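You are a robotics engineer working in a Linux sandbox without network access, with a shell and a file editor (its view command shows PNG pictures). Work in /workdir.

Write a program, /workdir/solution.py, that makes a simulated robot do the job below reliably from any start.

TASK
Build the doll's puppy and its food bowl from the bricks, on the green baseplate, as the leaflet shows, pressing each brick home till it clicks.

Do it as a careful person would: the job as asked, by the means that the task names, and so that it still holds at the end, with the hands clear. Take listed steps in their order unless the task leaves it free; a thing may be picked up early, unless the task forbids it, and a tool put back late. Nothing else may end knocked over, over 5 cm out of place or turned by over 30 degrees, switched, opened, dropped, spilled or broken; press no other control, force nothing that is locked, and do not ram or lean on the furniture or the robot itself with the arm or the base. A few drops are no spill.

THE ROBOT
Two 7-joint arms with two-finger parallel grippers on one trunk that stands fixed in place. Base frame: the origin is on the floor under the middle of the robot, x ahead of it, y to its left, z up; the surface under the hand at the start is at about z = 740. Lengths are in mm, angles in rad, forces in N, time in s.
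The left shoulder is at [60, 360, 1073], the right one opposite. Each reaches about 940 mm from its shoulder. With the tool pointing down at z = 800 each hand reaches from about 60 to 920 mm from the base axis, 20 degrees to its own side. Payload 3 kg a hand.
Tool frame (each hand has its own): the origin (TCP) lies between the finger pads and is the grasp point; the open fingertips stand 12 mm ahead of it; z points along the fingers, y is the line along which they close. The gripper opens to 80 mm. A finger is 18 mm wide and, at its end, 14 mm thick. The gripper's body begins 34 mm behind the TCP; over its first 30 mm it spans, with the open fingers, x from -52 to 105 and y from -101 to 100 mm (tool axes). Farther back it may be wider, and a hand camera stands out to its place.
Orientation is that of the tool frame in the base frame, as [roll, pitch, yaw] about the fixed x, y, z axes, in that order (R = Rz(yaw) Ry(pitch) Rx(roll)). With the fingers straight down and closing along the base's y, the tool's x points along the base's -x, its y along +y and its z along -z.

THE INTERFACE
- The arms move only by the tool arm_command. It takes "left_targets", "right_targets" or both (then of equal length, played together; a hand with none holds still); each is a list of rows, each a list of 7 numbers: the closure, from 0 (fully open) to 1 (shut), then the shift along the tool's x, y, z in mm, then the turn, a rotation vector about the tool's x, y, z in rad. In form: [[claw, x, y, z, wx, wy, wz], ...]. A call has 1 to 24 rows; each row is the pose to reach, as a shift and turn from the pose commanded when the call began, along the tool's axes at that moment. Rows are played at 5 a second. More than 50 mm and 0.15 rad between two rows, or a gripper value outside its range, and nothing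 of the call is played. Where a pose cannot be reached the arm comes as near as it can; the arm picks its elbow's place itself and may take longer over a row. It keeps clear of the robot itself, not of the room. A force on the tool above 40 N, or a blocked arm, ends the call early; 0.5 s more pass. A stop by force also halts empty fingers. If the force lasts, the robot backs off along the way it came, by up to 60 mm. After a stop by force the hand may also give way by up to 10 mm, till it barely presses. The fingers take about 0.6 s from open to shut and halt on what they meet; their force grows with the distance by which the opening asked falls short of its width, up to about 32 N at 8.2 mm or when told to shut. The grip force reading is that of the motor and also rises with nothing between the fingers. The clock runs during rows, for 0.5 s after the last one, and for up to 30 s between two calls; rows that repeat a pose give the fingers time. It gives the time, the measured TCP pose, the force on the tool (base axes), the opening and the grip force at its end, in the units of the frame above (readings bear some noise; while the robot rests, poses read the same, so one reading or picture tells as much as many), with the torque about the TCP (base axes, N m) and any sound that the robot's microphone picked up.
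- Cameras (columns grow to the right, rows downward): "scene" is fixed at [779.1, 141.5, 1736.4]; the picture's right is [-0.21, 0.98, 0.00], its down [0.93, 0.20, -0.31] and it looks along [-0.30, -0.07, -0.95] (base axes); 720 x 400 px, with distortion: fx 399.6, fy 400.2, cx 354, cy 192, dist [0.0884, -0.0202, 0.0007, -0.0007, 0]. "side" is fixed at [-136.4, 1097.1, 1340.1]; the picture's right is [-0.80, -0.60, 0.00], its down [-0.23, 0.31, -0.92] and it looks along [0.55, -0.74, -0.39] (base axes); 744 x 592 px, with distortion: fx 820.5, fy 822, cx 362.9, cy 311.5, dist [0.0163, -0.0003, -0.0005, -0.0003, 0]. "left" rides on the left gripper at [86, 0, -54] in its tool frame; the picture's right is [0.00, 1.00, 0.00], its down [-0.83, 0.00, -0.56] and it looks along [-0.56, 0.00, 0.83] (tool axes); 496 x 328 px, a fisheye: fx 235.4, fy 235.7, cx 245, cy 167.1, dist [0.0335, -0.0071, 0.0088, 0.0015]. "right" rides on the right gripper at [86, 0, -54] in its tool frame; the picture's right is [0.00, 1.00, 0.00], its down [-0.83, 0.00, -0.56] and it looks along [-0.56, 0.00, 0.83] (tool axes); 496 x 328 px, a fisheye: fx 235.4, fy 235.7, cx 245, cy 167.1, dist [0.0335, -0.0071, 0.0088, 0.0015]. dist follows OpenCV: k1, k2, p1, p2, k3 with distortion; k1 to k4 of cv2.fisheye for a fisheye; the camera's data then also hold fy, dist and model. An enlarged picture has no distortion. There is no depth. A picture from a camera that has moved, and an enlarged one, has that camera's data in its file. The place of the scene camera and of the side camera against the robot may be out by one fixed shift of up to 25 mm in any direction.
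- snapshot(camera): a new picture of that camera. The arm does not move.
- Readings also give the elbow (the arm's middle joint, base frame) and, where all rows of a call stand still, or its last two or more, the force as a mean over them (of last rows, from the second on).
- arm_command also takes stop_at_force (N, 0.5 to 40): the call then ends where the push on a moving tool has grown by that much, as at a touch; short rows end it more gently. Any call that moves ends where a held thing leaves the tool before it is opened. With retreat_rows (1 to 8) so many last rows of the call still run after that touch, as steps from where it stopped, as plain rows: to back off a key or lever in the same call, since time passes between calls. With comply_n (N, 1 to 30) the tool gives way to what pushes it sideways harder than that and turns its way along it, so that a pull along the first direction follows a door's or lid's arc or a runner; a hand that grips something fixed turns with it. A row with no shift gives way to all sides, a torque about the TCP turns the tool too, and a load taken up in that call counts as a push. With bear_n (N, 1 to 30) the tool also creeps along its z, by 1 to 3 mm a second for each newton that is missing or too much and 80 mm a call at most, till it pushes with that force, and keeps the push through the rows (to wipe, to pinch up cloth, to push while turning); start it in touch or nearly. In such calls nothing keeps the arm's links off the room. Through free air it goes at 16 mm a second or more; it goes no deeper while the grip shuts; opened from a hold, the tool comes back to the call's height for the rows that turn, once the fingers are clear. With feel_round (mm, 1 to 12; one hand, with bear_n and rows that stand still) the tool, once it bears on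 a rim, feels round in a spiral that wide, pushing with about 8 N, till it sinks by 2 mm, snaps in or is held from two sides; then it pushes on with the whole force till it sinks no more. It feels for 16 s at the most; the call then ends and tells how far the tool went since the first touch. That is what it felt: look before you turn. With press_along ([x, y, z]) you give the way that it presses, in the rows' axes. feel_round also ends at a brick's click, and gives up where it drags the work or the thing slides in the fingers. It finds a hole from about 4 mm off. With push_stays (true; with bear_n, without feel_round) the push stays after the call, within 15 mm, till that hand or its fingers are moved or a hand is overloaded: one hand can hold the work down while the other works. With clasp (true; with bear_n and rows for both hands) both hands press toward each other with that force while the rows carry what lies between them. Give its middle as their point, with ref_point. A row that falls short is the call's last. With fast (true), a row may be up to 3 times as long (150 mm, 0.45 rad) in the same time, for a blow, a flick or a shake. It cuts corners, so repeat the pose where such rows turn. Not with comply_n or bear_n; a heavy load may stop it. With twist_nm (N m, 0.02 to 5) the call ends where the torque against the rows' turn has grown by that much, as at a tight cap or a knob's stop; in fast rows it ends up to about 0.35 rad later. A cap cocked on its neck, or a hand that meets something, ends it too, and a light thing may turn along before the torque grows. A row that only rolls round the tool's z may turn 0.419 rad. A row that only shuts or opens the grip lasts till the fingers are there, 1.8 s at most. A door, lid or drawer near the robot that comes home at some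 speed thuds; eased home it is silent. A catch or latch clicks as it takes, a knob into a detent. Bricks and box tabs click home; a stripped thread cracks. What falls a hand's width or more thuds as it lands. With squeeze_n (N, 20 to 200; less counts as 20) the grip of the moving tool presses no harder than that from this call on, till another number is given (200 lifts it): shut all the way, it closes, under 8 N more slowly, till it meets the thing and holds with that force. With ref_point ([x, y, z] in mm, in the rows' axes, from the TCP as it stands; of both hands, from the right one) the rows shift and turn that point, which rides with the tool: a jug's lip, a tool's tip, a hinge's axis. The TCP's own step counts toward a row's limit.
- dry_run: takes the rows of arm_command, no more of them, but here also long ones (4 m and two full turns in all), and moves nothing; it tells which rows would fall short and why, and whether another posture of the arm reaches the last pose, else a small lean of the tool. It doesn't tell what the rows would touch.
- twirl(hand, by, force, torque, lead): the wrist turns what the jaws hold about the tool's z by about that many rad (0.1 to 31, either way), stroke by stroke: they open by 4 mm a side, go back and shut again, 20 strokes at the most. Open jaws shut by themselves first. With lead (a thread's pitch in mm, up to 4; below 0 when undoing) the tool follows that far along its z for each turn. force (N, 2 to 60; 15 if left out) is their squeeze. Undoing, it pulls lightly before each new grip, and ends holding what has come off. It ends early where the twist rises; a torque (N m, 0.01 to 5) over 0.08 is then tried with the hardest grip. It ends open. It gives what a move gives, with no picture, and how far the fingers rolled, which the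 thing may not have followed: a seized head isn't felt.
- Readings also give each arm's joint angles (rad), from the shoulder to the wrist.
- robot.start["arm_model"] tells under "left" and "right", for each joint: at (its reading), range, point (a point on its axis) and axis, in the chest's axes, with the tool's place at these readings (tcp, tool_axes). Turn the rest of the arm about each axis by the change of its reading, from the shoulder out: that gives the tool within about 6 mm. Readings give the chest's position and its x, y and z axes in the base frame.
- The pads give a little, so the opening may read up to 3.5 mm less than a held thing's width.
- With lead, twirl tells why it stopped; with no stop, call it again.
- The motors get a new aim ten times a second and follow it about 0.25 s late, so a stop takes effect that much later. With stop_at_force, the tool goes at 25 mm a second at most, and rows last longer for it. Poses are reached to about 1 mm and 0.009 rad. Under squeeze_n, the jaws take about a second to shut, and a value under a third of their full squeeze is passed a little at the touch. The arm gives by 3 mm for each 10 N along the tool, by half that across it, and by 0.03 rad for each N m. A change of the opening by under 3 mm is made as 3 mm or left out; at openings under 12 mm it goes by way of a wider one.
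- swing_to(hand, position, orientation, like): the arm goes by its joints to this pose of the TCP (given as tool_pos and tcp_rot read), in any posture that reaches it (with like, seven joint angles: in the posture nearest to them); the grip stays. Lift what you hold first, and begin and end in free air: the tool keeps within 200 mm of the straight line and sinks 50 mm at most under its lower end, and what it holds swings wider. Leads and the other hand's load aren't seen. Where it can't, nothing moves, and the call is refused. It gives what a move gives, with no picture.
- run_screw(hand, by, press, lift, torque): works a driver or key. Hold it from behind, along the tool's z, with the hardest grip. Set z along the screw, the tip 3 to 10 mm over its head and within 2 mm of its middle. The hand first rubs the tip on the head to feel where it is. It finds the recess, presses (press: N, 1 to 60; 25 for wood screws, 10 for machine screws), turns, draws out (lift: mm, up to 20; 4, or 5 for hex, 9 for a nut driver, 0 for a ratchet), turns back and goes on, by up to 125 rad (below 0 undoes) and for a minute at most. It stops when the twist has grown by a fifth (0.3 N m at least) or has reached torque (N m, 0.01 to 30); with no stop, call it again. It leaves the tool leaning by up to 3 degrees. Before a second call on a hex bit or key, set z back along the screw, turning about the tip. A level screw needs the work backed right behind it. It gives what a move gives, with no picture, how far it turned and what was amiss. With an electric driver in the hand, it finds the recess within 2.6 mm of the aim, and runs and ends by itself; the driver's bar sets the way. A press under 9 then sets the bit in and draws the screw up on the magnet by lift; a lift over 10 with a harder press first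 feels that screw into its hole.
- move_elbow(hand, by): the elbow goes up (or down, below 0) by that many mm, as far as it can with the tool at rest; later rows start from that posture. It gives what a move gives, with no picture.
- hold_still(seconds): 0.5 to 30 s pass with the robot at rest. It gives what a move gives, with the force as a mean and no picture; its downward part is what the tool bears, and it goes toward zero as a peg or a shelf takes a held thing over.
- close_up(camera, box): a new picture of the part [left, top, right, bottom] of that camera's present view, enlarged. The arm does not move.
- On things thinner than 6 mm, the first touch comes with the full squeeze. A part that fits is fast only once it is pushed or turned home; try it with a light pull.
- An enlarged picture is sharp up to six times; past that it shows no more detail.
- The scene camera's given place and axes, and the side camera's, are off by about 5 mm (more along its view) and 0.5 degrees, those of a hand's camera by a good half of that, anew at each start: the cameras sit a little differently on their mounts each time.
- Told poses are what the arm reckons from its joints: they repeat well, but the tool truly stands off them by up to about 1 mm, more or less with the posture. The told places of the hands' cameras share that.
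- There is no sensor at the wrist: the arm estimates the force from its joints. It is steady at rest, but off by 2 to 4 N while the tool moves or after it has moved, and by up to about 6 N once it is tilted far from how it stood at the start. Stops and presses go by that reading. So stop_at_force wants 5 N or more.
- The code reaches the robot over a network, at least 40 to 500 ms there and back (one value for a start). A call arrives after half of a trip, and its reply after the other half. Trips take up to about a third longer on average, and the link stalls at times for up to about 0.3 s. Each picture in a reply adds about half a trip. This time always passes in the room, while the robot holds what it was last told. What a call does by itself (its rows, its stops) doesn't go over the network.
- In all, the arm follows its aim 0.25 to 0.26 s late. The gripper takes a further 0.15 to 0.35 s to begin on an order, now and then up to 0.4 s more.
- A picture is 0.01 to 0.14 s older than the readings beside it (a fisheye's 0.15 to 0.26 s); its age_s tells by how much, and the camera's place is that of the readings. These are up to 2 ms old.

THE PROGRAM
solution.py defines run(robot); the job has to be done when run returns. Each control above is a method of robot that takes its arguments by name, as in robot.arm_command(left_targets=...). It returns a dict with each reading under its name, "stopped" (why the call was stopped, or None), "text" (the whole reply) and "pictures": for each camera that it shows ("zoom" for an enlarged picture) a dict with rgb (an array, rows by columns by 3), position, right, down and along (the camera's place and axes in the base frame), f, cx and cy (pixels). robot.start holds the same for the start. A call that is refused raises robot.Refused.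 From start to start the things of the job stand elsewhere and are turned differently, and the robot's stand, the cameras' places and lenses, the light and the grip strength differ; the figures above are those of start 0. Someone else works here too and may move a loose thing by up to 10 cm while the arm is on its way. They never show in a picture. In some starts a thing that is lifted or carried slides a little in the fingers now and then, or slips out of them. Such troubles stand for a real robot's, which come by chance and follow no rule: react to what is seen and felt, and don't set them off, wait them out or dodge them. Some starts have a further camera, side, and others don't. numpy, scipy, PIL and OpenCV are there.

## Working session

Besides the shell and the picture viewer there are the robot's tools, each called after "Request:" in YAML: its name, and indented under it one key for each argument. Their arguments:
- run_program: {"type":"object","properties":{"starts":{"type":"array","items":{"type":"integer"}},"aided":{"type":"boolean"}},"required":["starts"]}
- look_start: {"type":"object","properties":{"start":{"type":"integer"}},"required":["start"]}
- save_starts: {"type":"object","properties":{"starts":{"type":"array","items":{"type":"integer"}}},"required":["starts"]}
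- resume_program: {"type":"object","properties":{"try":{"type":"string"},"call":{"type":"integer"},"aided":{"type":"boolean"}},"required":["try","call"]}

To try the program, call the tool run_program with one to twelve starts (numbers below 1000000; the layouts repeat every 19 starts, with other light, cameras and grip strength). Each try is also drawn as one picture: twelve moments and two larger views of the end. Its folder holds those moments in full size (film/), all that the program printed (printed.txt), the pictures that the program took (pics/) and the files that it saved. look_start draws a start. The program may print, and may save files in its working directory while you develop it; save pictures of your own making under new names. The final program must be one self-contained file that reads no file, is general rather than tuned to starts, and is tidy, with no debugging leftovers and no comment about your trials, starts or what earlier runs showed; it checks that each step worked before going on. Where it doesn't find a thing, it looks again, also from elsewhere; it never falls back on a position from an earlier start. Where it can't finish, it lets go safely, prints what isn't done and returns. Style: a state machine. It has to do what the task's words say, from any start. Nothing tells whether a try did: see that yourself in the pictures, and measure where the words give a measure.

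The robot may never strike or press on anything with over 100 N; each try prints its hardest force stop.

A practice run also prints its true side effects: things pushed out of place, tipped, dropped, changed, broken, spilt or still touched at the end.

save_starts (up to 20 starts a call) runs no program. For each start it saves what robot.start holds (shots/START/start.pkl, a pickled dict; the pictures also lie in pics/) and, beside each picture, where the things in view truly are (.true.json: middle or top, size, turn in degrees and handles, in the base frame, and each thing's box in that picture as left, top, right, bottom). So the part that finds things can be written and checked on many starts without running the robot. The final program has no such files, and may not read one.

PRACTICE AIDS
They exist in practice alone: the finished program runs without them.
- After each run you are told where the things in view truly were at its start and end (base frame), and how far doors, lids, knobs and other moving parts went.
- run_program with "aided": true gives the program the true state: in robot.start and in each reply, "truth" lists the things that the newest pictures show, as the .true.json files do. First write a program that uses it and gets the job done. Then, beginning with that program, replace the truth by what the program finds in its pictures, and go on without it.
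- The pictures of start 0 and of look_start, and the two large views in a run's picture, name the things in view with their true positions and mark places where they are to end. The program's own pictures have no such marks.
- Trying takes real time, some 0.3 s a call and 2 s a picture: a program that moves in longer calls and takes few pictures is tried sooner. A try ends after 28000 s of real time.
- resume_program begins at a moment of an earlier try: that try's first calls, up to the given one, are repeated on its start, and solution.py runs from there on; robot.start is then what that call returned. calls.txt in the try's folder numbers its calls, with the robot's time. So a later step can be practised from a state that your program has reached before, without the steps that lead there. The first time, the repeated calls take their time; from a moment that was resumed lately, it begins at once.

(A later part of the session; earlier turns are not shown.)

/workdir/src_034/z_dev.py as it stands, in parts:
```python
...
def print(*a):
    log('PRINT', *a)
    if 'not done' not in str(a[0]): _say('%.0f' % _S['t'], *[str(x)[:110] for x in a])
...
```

```bash
cd /workdir; cat src/z_dev.py; cat show.py; cat x0.py; cat mkres.py; cat build.sh; awk '$2>270 && $2<720' runs/034_start52/calls.txt | awk '{printf "%s:%s:%s  ", $1,$2,substr($4,1,5)} END {print ""}'; ls runs/034_start52/pics | head -5;  ls runs/034_start52/pics | tail -5
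```

```text
# ================================================================ DEV HOOKS
import time as _t, pickle as _pk, builtins as _b, traceback as _tb
np.set_printoptions(precision=2, suppress=True, linewidth=220)
_LOG = open('log.txt', 'w'); _STOCK = open('stock.txt', 'w'); _REC = []; _S = {'calls': 0, 't': 0, 'truth': None, 'state': '', 'b': None, 'T0': _t.time()}
def log(*a):
    if _S.get('sup'): a = (*a, 'pic', *_S.pop('sup'))
    _b.print('%6.1f' % _S['t'], *a, file=_LOG, flush=True)
def print(*a):
    log('PRINT', *a)
    if 'not done' not in str(a[0]): _say('%.0f' % _S['t'], *[str(x)[:110] for x in a])
def _say(*a):
    _S['said'] = _S.get('said', 0) + 1
    if _S['said'] <= DEV.get('lines', 8): _b.print(*a)
def _ps(p): return '[%.1f %.1f %.1f | %.1f]' % (*p[:3, 3], np.degrees(heading(p)))
def _wrap(cls, name, after):
    f = getattr(cls, name) if cls else globals()[name]
    def g(*a, **k):
        r = f(*a, **k); after(r, *a, **k); return r
    setattr(cls, name, g) if cls else globals().__setitem__(name, g)
class _Robot:
    def __init__(s, r): s.r = r; s.start = r.start; s.Refused = r.Refused
    def __getattr__(s, name):
        f = getattr(s.r, name)
        def g(**k):
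            _S['calls'] += 1; r = f(**k); _S['t'] = r.get('t', _S['t'])
            if 'left_tool_pos' in r: _S['last'] = r
            if r.get('truth'): _S['truth'] = r['truth']
            ex = [l for l in r['text'].split('\n') if 'heard' in l or 'stopped' in l or 'short' in l or 'bear' in l]
            if name == 'arm_command':
                side = 'left' if 'left_targets' in k else 'right'
                log('   cmd', side[0], len(k[side + '_targets']), {a: b for a, b in k.items() if 'targets' not in a} or '', r[side + '_tool_pos'], 'F', r[side + '_wrist_force'], 'w', r[side + '_width'], 'j', *np.round(r[side + '_joint angles'], 1), *ex)
            elif ex: log('   ', name, *ex)
            return r
        return g
def _err():
    b = _S['b']; h = b.job.hand.pose; F = level(*b.target[:3, 3], heading(h) + np.pi)
    e = offset(b.target, h @ b.held); M = F[:3, :3].T @ b.target[:3, :3]
    return np.r_[M @ e[:3], M @ e[3:] * 1e3]
_wrap(Hand, 'sink', lambda r, h, d, *a: _S['b'].held is not None and _S['state'] == 'press' and log('   SUNK %.1f' % d, _err(), 'clicks', max(0, _S['b'].joints - _S['b'].joints_before), 'F', h.push, 'gap %.1f' % _S['b'].gap()))
_wrap(Builder, 'align', lambda r, b: log('   ALIGNED', PLAN.index(b.job.seat), _err()))
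def _photo(v, h, *a):
    b = _S['b']; n = len(_REC); v.n = n
    _REC.append(dict(n=n, state=_S['state'], jpg=cv2.imencode('.jpg', v.rgb, [1, 93])[1], pose=v.pose, f=v.focal, c=v.centre, tool=h.pose, w=h.width, side=h.side,
                     held=b.held, taken=b.taken, kind=b.job and KINDS.index(b.job.piece.kind), seat=b.job and b.job.seat and PLAN.index(b.job.seat), hold=b.job and b.job.grip.hold, target=b.target, base=b.table.base, built=[PLAN.index(s) for s in b.table.built], fits=[], loose=[(KINDS.index(p.kind), p.pose) for p in b.table.loose], tag=_S.get('tag')))
_wrap(Hand, 'photograph', _photo)
def _sup(r, v, e, p):
    if hasattr(v, 'n'): _REC[v.n]['fits'].append((r, v.project(apply(p, e.points)).astype(np.float16), p))
    if hasattr(v, 'n') and _S['state'] != 'reach': _S.setdefault('sup', []).append('%d:%.2f' % (v.n, r))
_wrap(None, 'balanced_support', _sup)
_wrap(Builder, 'look_at_piece', lambda r, b, h, p: log('   seen pic', len(_REC) - 1, r[1].kind.name, '%.2f' % r[1].score, _ps(r[1].pose), 'expected', _ps(p.pose)))
_wrap(Builder, 'sight', lambda r, b, **k: log('   sight err', _err(), 'held', offset(inverse(b.job.grip.hold), b.held) * [1, 1, 1, 1e3, 1e3, 1e3], 'gap %.1f' % b.gap(), 'seat', offset(b.table.base @ b.job.seat.pose, b.target) * [1, 1, 1, 1e3, 1e3, 1e3]))
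_wrap(Builder, 'grasp', lambda r, b: b.held is not None and log('   TAKEN', offset(np.eye(4), b.taken @ b.job.grip.hold) * [1, 1, 1, 1e3, 1e3, 1e3], 'z %.2f' % ((b.job.hand.pose @ b.taken)[2, 3] - TABLE)))
def _seeload(b, v, f=Builder.see_load):
    t = b.taken
    try: return f(b, v)
    finally:
        if b.taken is not t: log('   SLID', offset(np.eye(4), b.taken @ inverse(t)) * [1, 1, 1, 1e3, 1e3, 1e3], 'w', b.job.hand.width)
Builder.see_load = _seeload
_wrap(Hand, 'calibrate', lambda r, h: log('   calibrated', r, h.mount[:3, 3]))
def _stock(r, t, scans):
    log('   stock', None if t.base is None else _ps(t.base), 'missing', [k.name for k in t.missing()], len(t.loose))
    _b.print(*['%s %s %.2f' % (p.kind.name, _ps(p.pose), p.score) for p in t.loose], '', sep='\n', file=_STOCK, flush=True)
_wrap(Table, 'take_stock', _stock)
def _tilt(p): return np.degrees(np.arccos(np.clip(p[2, 2], -1, 1)))
def _stray(p, views, kind, place, known, build):
    m = 'HUNT %s at %s pics %d.. -> %s' % (kind.name, place[:2].round(), views[0].n, p and '%s tilt %.0f score %.2f' % (_ps(p.pose), _tilt(p.pose), p.score))
    log('  ', m); _say('%.0f' % _S['t'], m)
    _REC[views[0].n]['hunt'] = (KINDS.index(kind), place, [((KINDS + [BASEPLATE]).index(k.kind), k.pose) for k in known], p and p.pose, len(views), _S['truth'])
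_wrap(None, 'find_stray', _stray)
_wrap(Table, 'locate_baseplate', lambda r, t, scans: (log('   base', t.base is not None and _ps(t.base)), _S.setdefault('scans', []).append([(cv2.imencode('.jpg', p.rgb, [1, 95])[1], p.pose, p.focal, p.centre, p.gripper) for p, l in scans])))
def _job(j, t):
    if j and j.piece.astray: log('   RESCUE tilt %.0f -> %.0f lean %.0f/%.0f side %.2f share %.2f shove %d' % (_tilt(j.source), _tilt(j.spot), 180 - _tilt(j.tool), 180 - _tilt(j.spot @ j.grip.hold), j.hand.side_lean(j.tool), pad_share(j.piece.kind.shape, j.grip.hold, 0), j.sliding))
    if j: log('   JOB', j.hand.side, j.piece.kind.name, _ps(j.source @ j.grip.hold), 'seat', j.seat and PLAN.index(j.seat), 'spot', j.spot is not None and _ps(j.spot), 'cost %.0f grip %.0f w %.0f open %.0f slack %.0f' % (j.cost, j.grip.cost, j.grip.width, j.opening, j.hand.slack(j.source @ j.grip.hold)))
_wrap(Table, 'next_job', _job)
import io as _io, zlib as _zl, base64 as _b64
_NAMED = [*PLAN, *KINDS, BASEPLATE, *[k.shape for k in KINDS]]; _BIG = {}; _STATES = {}
class _P(_pk.Pickler):
    def persistent_id(s, o):
        if isinstance(o, type) and globals().get(o.__name__) is o and o.__module__ == __name__: return ('g', o.__name__)
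        if isinstance(o, State): return ('r', 1)
        if isinstance(o, (Seat, Kind, Shape)): return ('n', [x is o for x in _NAMED].index(True))
        if isinstance(o, _Robot): return ('r', 0)
        if isinstance(o, View): return ('r', 1)
        if isinstance(o, np.ndarray) and o.size > 3000: _BIG[id(o)] = o; return ('b', id(o))
class _U(_pk.Unpickler):
    def persistent_load(s, p): return {'g': globals(), 'n': _NAMED, 'r': [s.robot, None], 'b': s.big}[p[0]][p[1]]
def _state(name):
    f = getattr(Builder, name)
    def g(b):
        _S['state'] = name; _S['b'] = b; log(name.upper(), '(real %.0f call %d)' % (_t.time() - _S['T0'], _S['calls']))
        buf = _io.BytesIO(); _P(buf).dump(b); _STATES[_S['calls'], name] = buf.getvalue()
        if name == 'choose' and len(b.table.built) >= DEV.get('stop', 99) or b.detours > DEV.get('troubles', 99) and name != 'finish': return State.FINISH
        try: return f(b)
        except Exception as e:
            if not isinstance(e, Trouble): log(_tb.format_exc()); _say('EXC', _tb.format_exc()[-200:])
            raise
    setattr(Builder, name, g)
DEV = {}
#EXPERIMENT
for _s in State:
    if _s is not State.DONE: _state(_s.name.lower())
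def run(robot):
    try:
        if 'resume' in DEV:
            _S['calls'], name, blob, big = _pk.loads(_zl.decompress(_b64.b64decode(DEV['resume'])))
            u = _U(_io.BytesIO(blob)); u.robot = _Robot(robot); u.big = big; b = _S['b'] = u.load(); b.detours = 0
            DEV.get('patch', id)(b); b.state = State[DEV.get('state', name).upper()]; b.run()
        else: Builder(_Robot(robot)).run()
    except Exception:
        log(_tb.format_exc()); _b.print(_tb.format_exc()[-900:])
    finally:
        _pk.dump(dict(rec=_REC, scans=_S.get('scans')), open('rec.pkl', 'wb'))
        _pk.dump((_STATES, _BIG), open('states.pkl', 'wb'))
        _b.print('built', len(_S['b'].table.built), 'troubles', _S['b'].detours, 'real %.0f' % (_t.time() - _S['T0']))
import pickle,sys,glob,cv2,numpy as np
d=glob.glob('/workdir/runs/'+sys.argv[1]+'*')[0]
R=pickle.load(open(d+'/rec.pkl','rb'))['rec']
ims=[]
k=float(sys.argv[2])
for a in sys.argv[3:]:
    raw=a.endswith('r');r=R[int(a.rstrip('r'))];im=cv2.imdecode(r['jpg'],1)
    im=cv2.convertScaleAbs(cv2.resize(im,None,fx=k,fy=k,interpolation=cv2.INTER_CUBIC),alpha=1.2)
    fits=r['fits'] if r['state'] not in('fetch','reach') else sorted(r['fits'],key=lambda f:-f[0])[:1]
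    for n,(s,px,p) in enumerate([] if raw else fits):
        for u in px.astype(float): cv2.circle(im,tuple(int(round(((x+.5)*k-.5)*16)) for x in u),12,[(0,255,255),(255,0,255),(0,255,0),(255,255,0)][n%4],-1,cv2.LINE_AA,4)
    cv2.putText(im,'%s %s '%(a,r['state'])+' '.join('%.2f'%f[0] for f in fits),(4,16),0,.55,(255,255,0),1,cv2.LINE_AA);ims.append(im)
cols=min(len(ims),int(2000//(496*k)))
h=max(i.shape[0] for i in ims);w=max(i.shape[1] for i in ims)
o=np.zeros((h*((len(ims)+cols-1)//cols),w*cols,3),np.uint8)
for n,i in enumerate(ims): o[h*(n//cols):h*(n//cols)+i.shape[0],w*(n%cols):w*(n%cols)+i.shape[1]]=i
cv2.imwrite('/workdir/v/m.png',o[...,::-1])
DEV.update(troubles=25,lines=0)
import sys,glob,pickle,zlib,base64,pickletools
# mkres.py RUN CALL [STATE] [extra code] -> xr.py
d=glob.glob('runs/'+sys.argv[1]+'*')[0];S,B=pickle.load(open(d+'/states.pkl','rb'));c=int(sys.argv[2])
k=[k for k in S if k[0]==c and (len(sys.argv)<4 or sys.argv[3] in ('',k[1]))][0]
ids={a for op,a,p in pickletools.genops(S[k]) if isinstance(a,int)}
big={i:(v*0 if v.dtype=='uint8' else v) for i,v in B.items() if i in ids}
open('xr.py','w').write('DEV.update(troubles=4,resume=%r)\n%s\n'%(base64.b64encode(zlib.compress(pickle.dumps((c,k[1],S[k],big)))).decode(),sys.argv[4] if len(sys.argv)>4 else ''))
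print(k)
#!/bin/bash
# build.sh final | build.sh [experiment.py]
cd /workdir
if [ "$1" = final ]; then cat src/[a-y]_*.py > solution.py
else cat src/[a-y]_*.py > solution.py; sed "/^#EXPERIMENT/r ${1:-/dev/null}" src/z_dev.py >> solution.py; fi
python3 -m py_compile solution.py && wc -l solution.py
221:271.1:arm_c  222:271.3:close  223:273.1:arm_c  224:275.0:arm_c  225:276.2:hold_  226:277.3:hold_  227:278.4:arm_c  228:280.6:arm_c  229:280.8:close  230:281.0:close  231:281.3:close  232:281.5:close  233:287.6:arm_c  234:289.2:arm_c  235:289.4:close  236:292.5:arm_c  237:292.7:close  238:296.1:arm_c  239:296.3:close  240:299.6:arm_c  241:301.3:move_  242:301.4:close  243:334.7:arm_c  244:334.9:close  245:336.4:arm_c  246:338.2:arm_c  247:338.4:close  248:340.3:arm_c  249:343.3:arm_c  250:343.5:close  251:344.9:hold_  252:346.0:hold_  253:347.1:arm_c  254:349.3:arm_c  255:349.5:close  256:349.7:close  257:350.0:close  258:350.2:close  259:354.9:arm_c  260:355.1:close  261:355.6:close  262:356.8:arm_c  263:356.9:close  264:358.6:arm_c  265:358.7:close  266:360.0:arm_c  267:360.1:close  268:361.6:arm_c  269:361.7:close  270:363.3:arm_c  271:364.8:arm_c  272:366.2:arm_c  273:367.9:arm_c  274:368.1:close  275:370.1:arm_c  276:371.6:arm_c  277:371.7:close  278:376.9:arm_c  279:382.0:arm_c  280:382.1:close  281:383.8:arm_c  282:385.8:arm_c  283:385.9:close  284:387.8:arm_c  285:390.7:arm_c  286:390.8:close  287:391.3:close  288:392.5:arm_c  289:392.6:close  290:394.3:arm_c  291:394.5:close  292:395.8:arm_c  293:395.9:close  294:397.2:arm_c  295:398.2:arm_c  296:399.3:arm_c  297:400.4:arm_c  298:401.4:arm_c  299:402.5:arm_c  300:403.5:arm_c  301:404.6:arm_c  302:405.7:arm_c  303:405.8:close  304:407.4:arm_c  305:408.9:arm_c  306:410.3:arm_c  307:411.8:arm_c  308:413.8:arm_c  309:414.0:close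  310:415.4:arm_c  311:416.9:arm_c  312:417.0:close  313:422.6:arm_c  314:427.5:arm_c  315:427.6:close  316:429.1:arm_c  317:431.0:arm_c  318:431.1:close  319:432.9:arm_c  320:438.4:arm_c  321:441.9:arm_c  322:443.1:move_  323:443.3:close  324:443.8:close  325:445.3:arm_c  326:445.5:close  327:447.1:arm_c  328:447.3:close  329:448.5:arm_c  330:448.6:close  331:449.9:arm_c  332:450.9:arm_c  333:452.0:arm_c  334:453.1:arm_c  335:454.1:arm_c  336:455.4:arm_c  337:455.5:close  338:457.2:arm_c  339:458.6:arm_c  340:459.9:arm_c  341:460.1:close  342:461.9:arm_c  343:463.3:arm_c  344:463.5:close  345:465.1:arm_c  346:466.6:arm_c  347:468.0:arm_c  348:469.5:arm_c  349:470.9:arm_c  350:472.8:arm_c  351:474.2:arm_c  352:474.4:close  353:476.0:arm_c  354:477.5:arm_c  355:478.9:arm_c  356:480.4:arm_c  357:482.1:arm_c  358:483.3:arm_c  359:483.5:close  360:489.5:arm_c  361:489.6:close  362:491.0:arm_c  363:492.8:arm_c  364:492.9:close  365:494.8:arm_c  366:499.3:arm_c  367:500.5:move_  368:500.7:close  369:501.2:close  370:502.5:arm_c  371:502.6:close  372:504.2:arm_c  373:504.4:close  374:505.6:arm_c  375:505.8:close  376:507.2:arm_c  377:507.3:close  378:508.9:arm_c  379:510.2:arm_c  380:511.8:arm_c  381:512.0:close  382:513.6:arm_c  383:514.9:arm_c  384:516.5:arm_c  385:516.6:close  386:518.0:arm_c  387:518.2:close  388:519.4:arm_c  389:520.5:arm_c  390:521.5:arm_c  391:522.6:arm_c  392:523.8:arm_c  393:524.0:close  394:525.7:arm_c  395:527.1:arm_c  396:528.4:arm_c  397:528.6:close  398:530.0:arm_c  399:531.4:arm_c  400:531.6:close  401:535.8:arm_c  402:535.9:close  403:537.1:arm_c  404:539.0:arm_c  405:539.1:close  406:541.2:arm_c  407:545.1:arm_c  408:545.3:close  409:545.8:close  410:547.6:arm_c  411:547.8:close  412:549.0:arm_c  413:549.1:close  414:550.4:arm_c  415:551.4:arm_c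  416:552.5:arm_c  417:553.5:arm_c  418:554.6:arm_c  419:555.6:arm_c  420:556.7:arm_c  421:557.8:arm_c  422:558.8:arm_c  423:559.9:arm_c  424:561.1:arm_c  425:561.3:close  426:562.9:arm_c  427:564.1:arm_c  428:565.9:arm_c  429:566.0:close  430:567.8:arm_c  431:569.1:arm_c  432:570.7:arm_c  433:570.9:close  434:572.3:arm_c  435:572.5:close  436:573.7:arm_c  437:574.7:arm_c  438:576.0:arm_c  439:576.1:close  440:577.7:arm_c  441:579.0:arm_c  442:580.6:arm_c  443:580.8:close  444:582.5:arm_c  445:584.0:arm_c  446:585.9:arm_c  447:586.0:close  448:587.4:arm_c  449:587.6:close  450:588.8:arm_c  451:589.8:arm_c  452:591.1:arm_c  453:591.2:close  454:592.9:arm_c  455:594.1:arm_c  456:595.2:arm_c  457:597.0:arm_c  458:597.2:close  459:598.9:arm_c  460:600.4:arm_c  461:601.4:arm_c  462:603.3:arm_c  463:603.4:close  464:604.8:arm_c  465:605.0:close  466:606.2:arm_c  467:607.2:arm_c  468:608.3:arm_c  469:609.4:arm_c  470:610.4:arm_c  471:611.5:arm_c  472:611.6:close  473:613.2:arm_c  474:614.7:arm_c  475:616.1:arm_c  476:617.8:arm_c  477:618.0:close  478:619.3:hold_  479:620.5:hold_  480:621.5:arm_c  481:625.8:arm_c  482:626.7:move_  483:626.9:close  484:627.1:close  485:627.4:close  486:627.6:close  487:632.1:arm_c  488:633.3:hold_  489:634.5:hold_  490:635.5:arm_c  491:638.0:arm_c  492:638.9:move_  493:639.1:close  494:639.3:close  495:639.6:close  496:639.9:close  497:646.5:arm_c  498:647.6:arm_c  499:649.2:move_  500:649.4:close  501:650.8:arm_c  502:652.0:arm_c  503:653.7:arm_c  504:659.1:arm_c  505:660.2:arm_c  506:665.7:arm_c  507:666.7:arm_c  508:667.7:move_  509:667.8:close  510:671.2:arm_c  511:672.6:move_  512:672.8:close  513:676.1:arm_c  514:677.1:move_  515:677.2:close  516:680.4:arm_c  517:682.1:move_  518:682.2:close  519:709.4:arm_c  520:711.3:arm_c  521:713.6:arm_c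  522:715.4:arm_c  523:718.2:arm_c  
000_left.json
000_left.png
000_right.json
000_right.png
000_scene.json
995_zoom.png
997_zoom.json
997_zoom.png
999_zoom.json
999_zoom.png
```

```bash
cd /workdir; cat > pv.py <<'E'
import sys,glob,cv2,numpy as np
d=glob.glob('/workdir/runs/'+sys.argv[1]+'*')[0];k=float(sys.argv[2]);ims=[]
for a in sys.argv[3:]:
    im=cv2.imread(d+'/pics/%03d_zoom.png'%int(a))
    if im is None: continue
    im=cv2.convertScaleAbs(cv2.resize(im,None,fx=k,fy=k,interpolation=cv2.INTER_CUBIC),alpha=1.3)
    cv2.putText(im,a,(4,16),0,.55,(0,255,255),1,cv2.LINE_AA);ims.append(im)
h=max(i.shape[0] for i in ims);w=max(i.shape[1] for i in ims);cols=min(len(ims),int(2000//w))
o=np.zeros((h*((len(ims)+cols-1)//cols),w*cols,3),np.uint8)
for n,i in enumerate(ims): o[h*(n//cols):h*(n//cols)+i.shape[0],w*(n%cols):w*(n%cols)+i.shape[1]]=i
cv2.imwrite('/workdir/v/m.png',o)
E
ls runs/034_start52/pics | grep png | sort -n | awk '{printf "%s ", $1}' | cut -c1-2600; python3 pv.py 034_start52 0.9 369 371 373 375 377 381 385 387 393 397 400 409 411 413 425 429 433 435 439 443
```

```text
000_left.png 000_right.png 000_scene.png 000_side.png 002_zoom.png 004_zoom.png 006_zoom.png 009_zoom.png 013_zoom.png 014_zoom.png 015_zoom.png 016_zoom.png 017_zoom.png 018_zoom.png 020_zoom.png 021_zoom.png 022_zoom.png 023_zoom.png 024_zoom.png 026_zoom.png 030_zoom.png 031_zoom.png 032_zoom.png 033_zoom.png 034_zoom.png 035_zoom.png 037_zoom.png 038_zoom.png 039_zoom.png 040_zoom.png 041_zoom.png 043_zoom.png 046_zoom.png 049_zoom.png 053_zoom.png 054_zoom.png 057_zoom.png 059_zoom.png 061_zoom.png 074_zoom.png 079_zoom.png 083_zoom.png 086_zoom.png 089_zoom.png 093_zoom.png 094_zoom.png 097_zoom.png 099_zoom.png 101_zoom.png 106_zoom.png 111_zoom.png 114_zoom.png 117_zoom.png 120_zoom.png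 125_zoom.png 126_zoom.png 128_zoom.png 130_zoom.png 132_zoom.png 145_zoom.png 150_zoom.png 153_zoom.png 156_zoom.png 159_zoom.png 163_zoom.png 164_zoom.png 166_zoom.png 168_zoom.png 170_zoom.png 181_zoom.png 186_zoom.png 189_zoom.png 194_zoom.png 197_zoom.png 201_zoom.png 202_zoom.png 204_zoom.png 206_zoom.png 208_zoom.png 211_zoom.png 215_zoom.png 218_zoom.png 222_zoom.png 225_zoom.png 229_zoom.png 230_zoom.png 232_zoom.png 234_zoom.png 236_zoom.png 239_zoom.png 243_zoom.png 247_zoom.png 251_zoom.png 255_zoom.png 262_zoom.png 263_zoom.png 264_zoom.png 265_zoom.png 269_zoom.png 271_zoom.png 273_zoom.png 276_zoom.png 279_zoom.png 282_zoom.png 285_zoom.png 290_zoom.png 291_zoom.png 292_zoom.png 293_zoom.png 296_zoom.png 297_zoom.png 299_zoom.png 301_zoom.png 303_zoom.png 305_zoom.png 310_zoom.png 313_zoom.png 317_zoom.png 320_zoom.png 323_zoom.png 324_zoom.png 326_zoom.png 328_zoom.png 330_zoom.png 341_zoom.png 347_zoom.png 350_zoom.png 354_zoom.png 357_zoom.png 362_zoom.png 363_zoom.png 366_zoom.png 368_zoom.png 370_zoom.png 377_zoom.png 381_zoom.png 384_zoom.png 393_zoom.png 400_zoom.png 402_zoom.png 405_zoom.png 410_zoom.png 411_zoom.png 413_zoom.png 415_zoom.png 417_zoom.png 419_zoom.png 423_zoom.png 427_zoom.png 429_zoom.png 436_zoom.png 440_zoom.png 443_zoom.png 445_zoom.png 448_zoom.png 451_zoom.png 452_zoom.png 454_zoom.png 456_zoom.png 469_zoom.png 473_zoom.png 477_zoom.png 479_zoom.png 483_zoom.png 488_zoom.png 492_zoom.png 494_zoom.png 498_zoom.png 503_zoom.png 508_zoom.png 510_zoom.png 518_zoom.png 523_zoom.png 529_zoom.png 530_zoom.png 531_zoom.png 532_zoom.png 539_zoom.png 540_zoom.png 541_zoom.png 542_zoom.png 547_zoom.png 556_zoom.png 559_zoom.png 562_zoom.png 566_zoom.png 580_zoom.png 581_zoom.png 582_zoom.png 583_zoom.png 590_zoom.png 591_zoom.png 592_zoom.png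 593_zoom.png 603_zoom.png 604_zoom.png 605_zoom.png 606_zoom.png 613_zoom.png 614_zoom.pn[ WARN:0@0.009] global loadsave.cpp:275 findDecoder imread_('/workdir/runs/034_start52/pics/369_zoom.png'): can't open/read file: check file path/integrity
[ WARN:0@0.009] global loadsave.cpp:275 findDecoder imread_('/workdir/runs/034_start52/pics/371_zoom.png'): can't open/read file: check file path/integrity
[ WARN:0@0.009] global loadsave.cpp:275 findDecoder imread_('/workdir/runs/034_start52/pics/373_zoom.png'): can't open/read file: check file path/integrity
[ WARN:0@0.009] global loadsave.cpp:275 findDecoder imread_('/workdir/runs/034_start52/pics/375_zoom.png'): can't open/read file: check file path/integrity
[ WARN:0@0.028] global loadsave.cpp:275 findDecoder imread_('/workdir/runs/034_start52/pics/385_zoom.png'): can't open/read file: check file path/integrity
[ WARN:0@0.028] global loadsave.cpp:275 findDecoder imread_('/workdir/runs/034_start52/pics/387_zoom.png'): can't open/read file: check file path/integrity
[ WARN:0@0.036] global loadsave.cpp:275 findDecoder imread_('/workdir/runs/034_start52/pics/397_zoom.png'): can't open/read file: check file path/integrity
[ WARN:0@0.043] global loadsave.cpp:275 findDecoder imread_('/workdir/runs/034_start52/pics/409_zoom.png'): can't open/read file: check file path/integrity
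[ WARN:0@0.059] global loadsave.cpp:275 findDecoder imread_('/workdir/runs/034_start52/pics/425_zoom.png'): can't open/read file: check file path/integrity
[ WARN:0@0.066] global loadsave.cpp:275 findDecoder imread_('/workdir/runs/034_start52/pics/433_zoom.png'): can't open/read file: check file path/integrity
[ WARN:0@0.066] global loadsave.cpp:275 findDecoder imread_('/workdir/runs/034_start52/pics/435_zoom.png'): can't open/read file: check file path/integrity
[ WARN:0@0.066] global loadsave.cpp:275 findDecoder imread_('/workdir/runs/034_start52/pics/439_zoom.png'): can't open/read file: check file path/integrity
```

View /workdir/v/m.png

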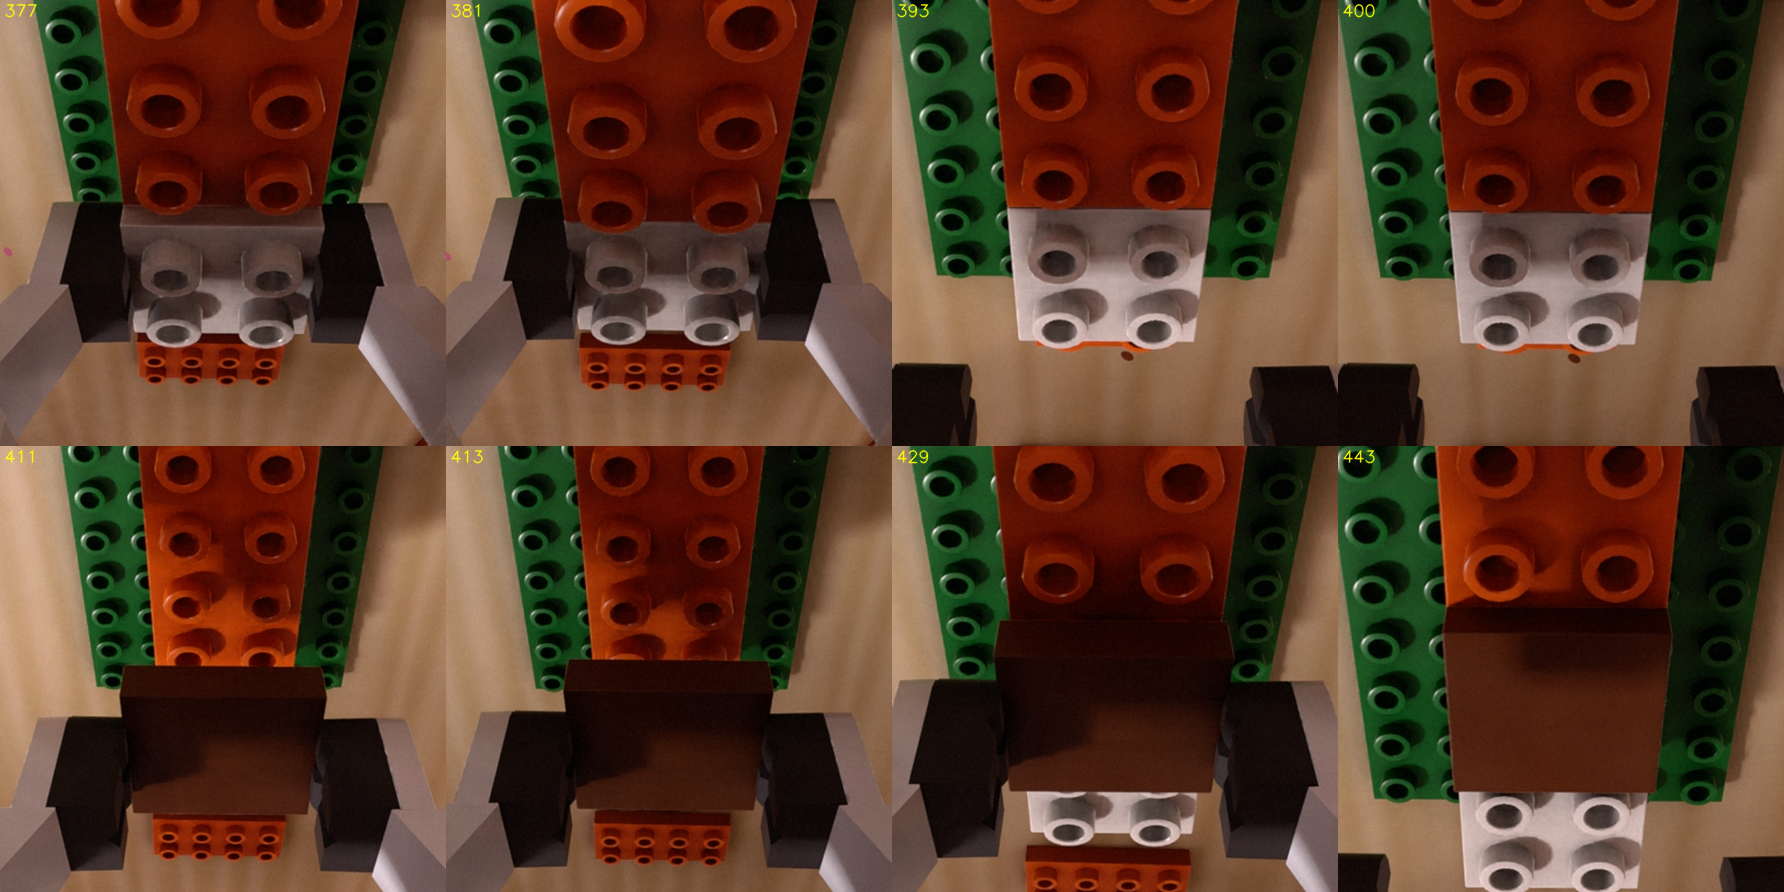

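```bash
cd /workdir; python3 - <<'E'
import glob,re
d='runs/034_start52'
p=sorted(int(re.findall(r'(\d+)_zoom',f)[0]) for f in glob.glob(d+'/pics/*_zoom.png'))
c=[l.split() for l in open(d+'/calls.txt') if 'close_up' in l]
print(len(p),len(c))
print(' '.join('%d=c%s(%ss)'%(a,b[0],b[1]) for a,b in zip(p,c) if 230<a<640))
E
cat runs/034_start52/pics/377_zoom.json | head -c 700; python3 pv.py 034_start52 0.8 269 271 273 276 279 282 285 290 296 297 299 301 303 305 310 313 323 324 326 328 330 341 347 350 362 363 366 368 370 384
```

```text
326 326
232=c201(242.4s) 234=c203(244.1s) 236=c205(245.7s) 239=c208(248.3s) 243=c212(252.6s) 247=c215(256.0s) 251=c219(267.9s) 255=c222(271.3s) 262=c229(280.8s) 263=c230(281.0s) 264=c231(281.3s) 265=c232(281.5s) 269=c235(289.4s) 271=c237(292.7s) 273=c239(296.3s) 276=c242(301.4s) 279=c244(334.9s) 282=c247(338.4s) 285=c250(343.5s) 290=c255(349.5s) 291=c256(349.7s) 292=c257(350.0s) 293=c258(350.2s) 296=c260(355.1s) 297=c261(355.6s) 299=c263(356.9s) 301=c265(358.7s) 303=c267(360.1s) 305=c269(361.7s) 310=c274(368.1s) 313=c277(371.7s) 317=c280(382.1s) 320=c283(385.9s) 323=c286(390.8s) 324=c287(391.3s) 326=c289(392.6s) 328=c291(394.5s) 330=c293(395.9s) 341=c303(405.8s) 347=c309(414.0s) 350=c312(417.0s) 354=c315(427.6s) 357=c318(431.1s) 362=c323(443.3s) 363=c324(443.8s) 366=c326(445.5s) 368=c328(447.3s) 370=c330(448.6s) 377=c337(455.5s) 381=c341(460.1s) 384=c344(463.5s) 393=c352(474.4s) 400=c359(483.5s) 402=c361(489.6s) 405=c364(492.9s) 410=c368(500.7s) 411=c369(501.2s) 413=c371(502.6s) 415=c373(504.4s) 417=c375(505.8s) 419=c377(507.3s) 423=c381(512.0s) 427=c385(516.6s) 429=c387(518.2s) 436=c393(524.0s) 440=c397(528.6s) 443=c400(531.6s) 445=c402(535.9s) 448=c405(539.1s) 451=c408(545.3s) 452=c409(545.8s) 454=c411(547.8s) 456=c413(549.1s) 469=c425(561.3s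) 473=c429(566.0s) 477=c433(570.9s) 479=c435(572.5s) 483=c439(576.1s) 488=c443(580.8s) 492=c447(586.0s) 494=c449(587.6s) 498=c453(591.2s) 503=c458(597.2s) 508=c463(603.4s) 510=c465(605.0s) 518=c472(611.6s) 523=c477(618.0s) 529=c483(626.9s) 530=c484(627.1s) 531=c485(627.4s) 532=c486(627.6s) 539=c493(639.1s) 540=c494(639.3s) 541=c495(639.6s) 542=c496(639.9s) 547=c500(649.4s) 556=c509(667.8s) 559=c512(672.8s) 562=c515(677.2s) 566=c518(682.2s) 580=c531(729.9s) 581=c532(730.1s) 582=c533(730.3s) 583=c534(730.6s) 590=c541(746.5s) 591=c542(746.7s) 592=c543(747.0s) 593=c544(747.2s) 603=c553(771.5s) 604=c554(771.8s) 605=c555(772.0s) 606=c556(772.3s) 613=c563(784.6s) 614=c564(784.8s) 615=c565(785.0s) 616=c566(785.3s) 624=c573(799.3s) 625=c574(799.5s) 626=c575(799.8s) 627=c576(800.0s) 636=c585(823.3s) 637=c586(823.6s) 638=c587(823.8s) 639=c588(824.1s)
{"position": [546.5, 159.1, 867.8], "right": [0.9995, -0.0319, 0.0003], "down": [-0.0266, -0.8271, 0.5614], "along": [-0.0176, -0.5611, -0.8276], "f": 613.6, "cx": 235.9, "cy": 28.5, "age_s": 0.241}
```

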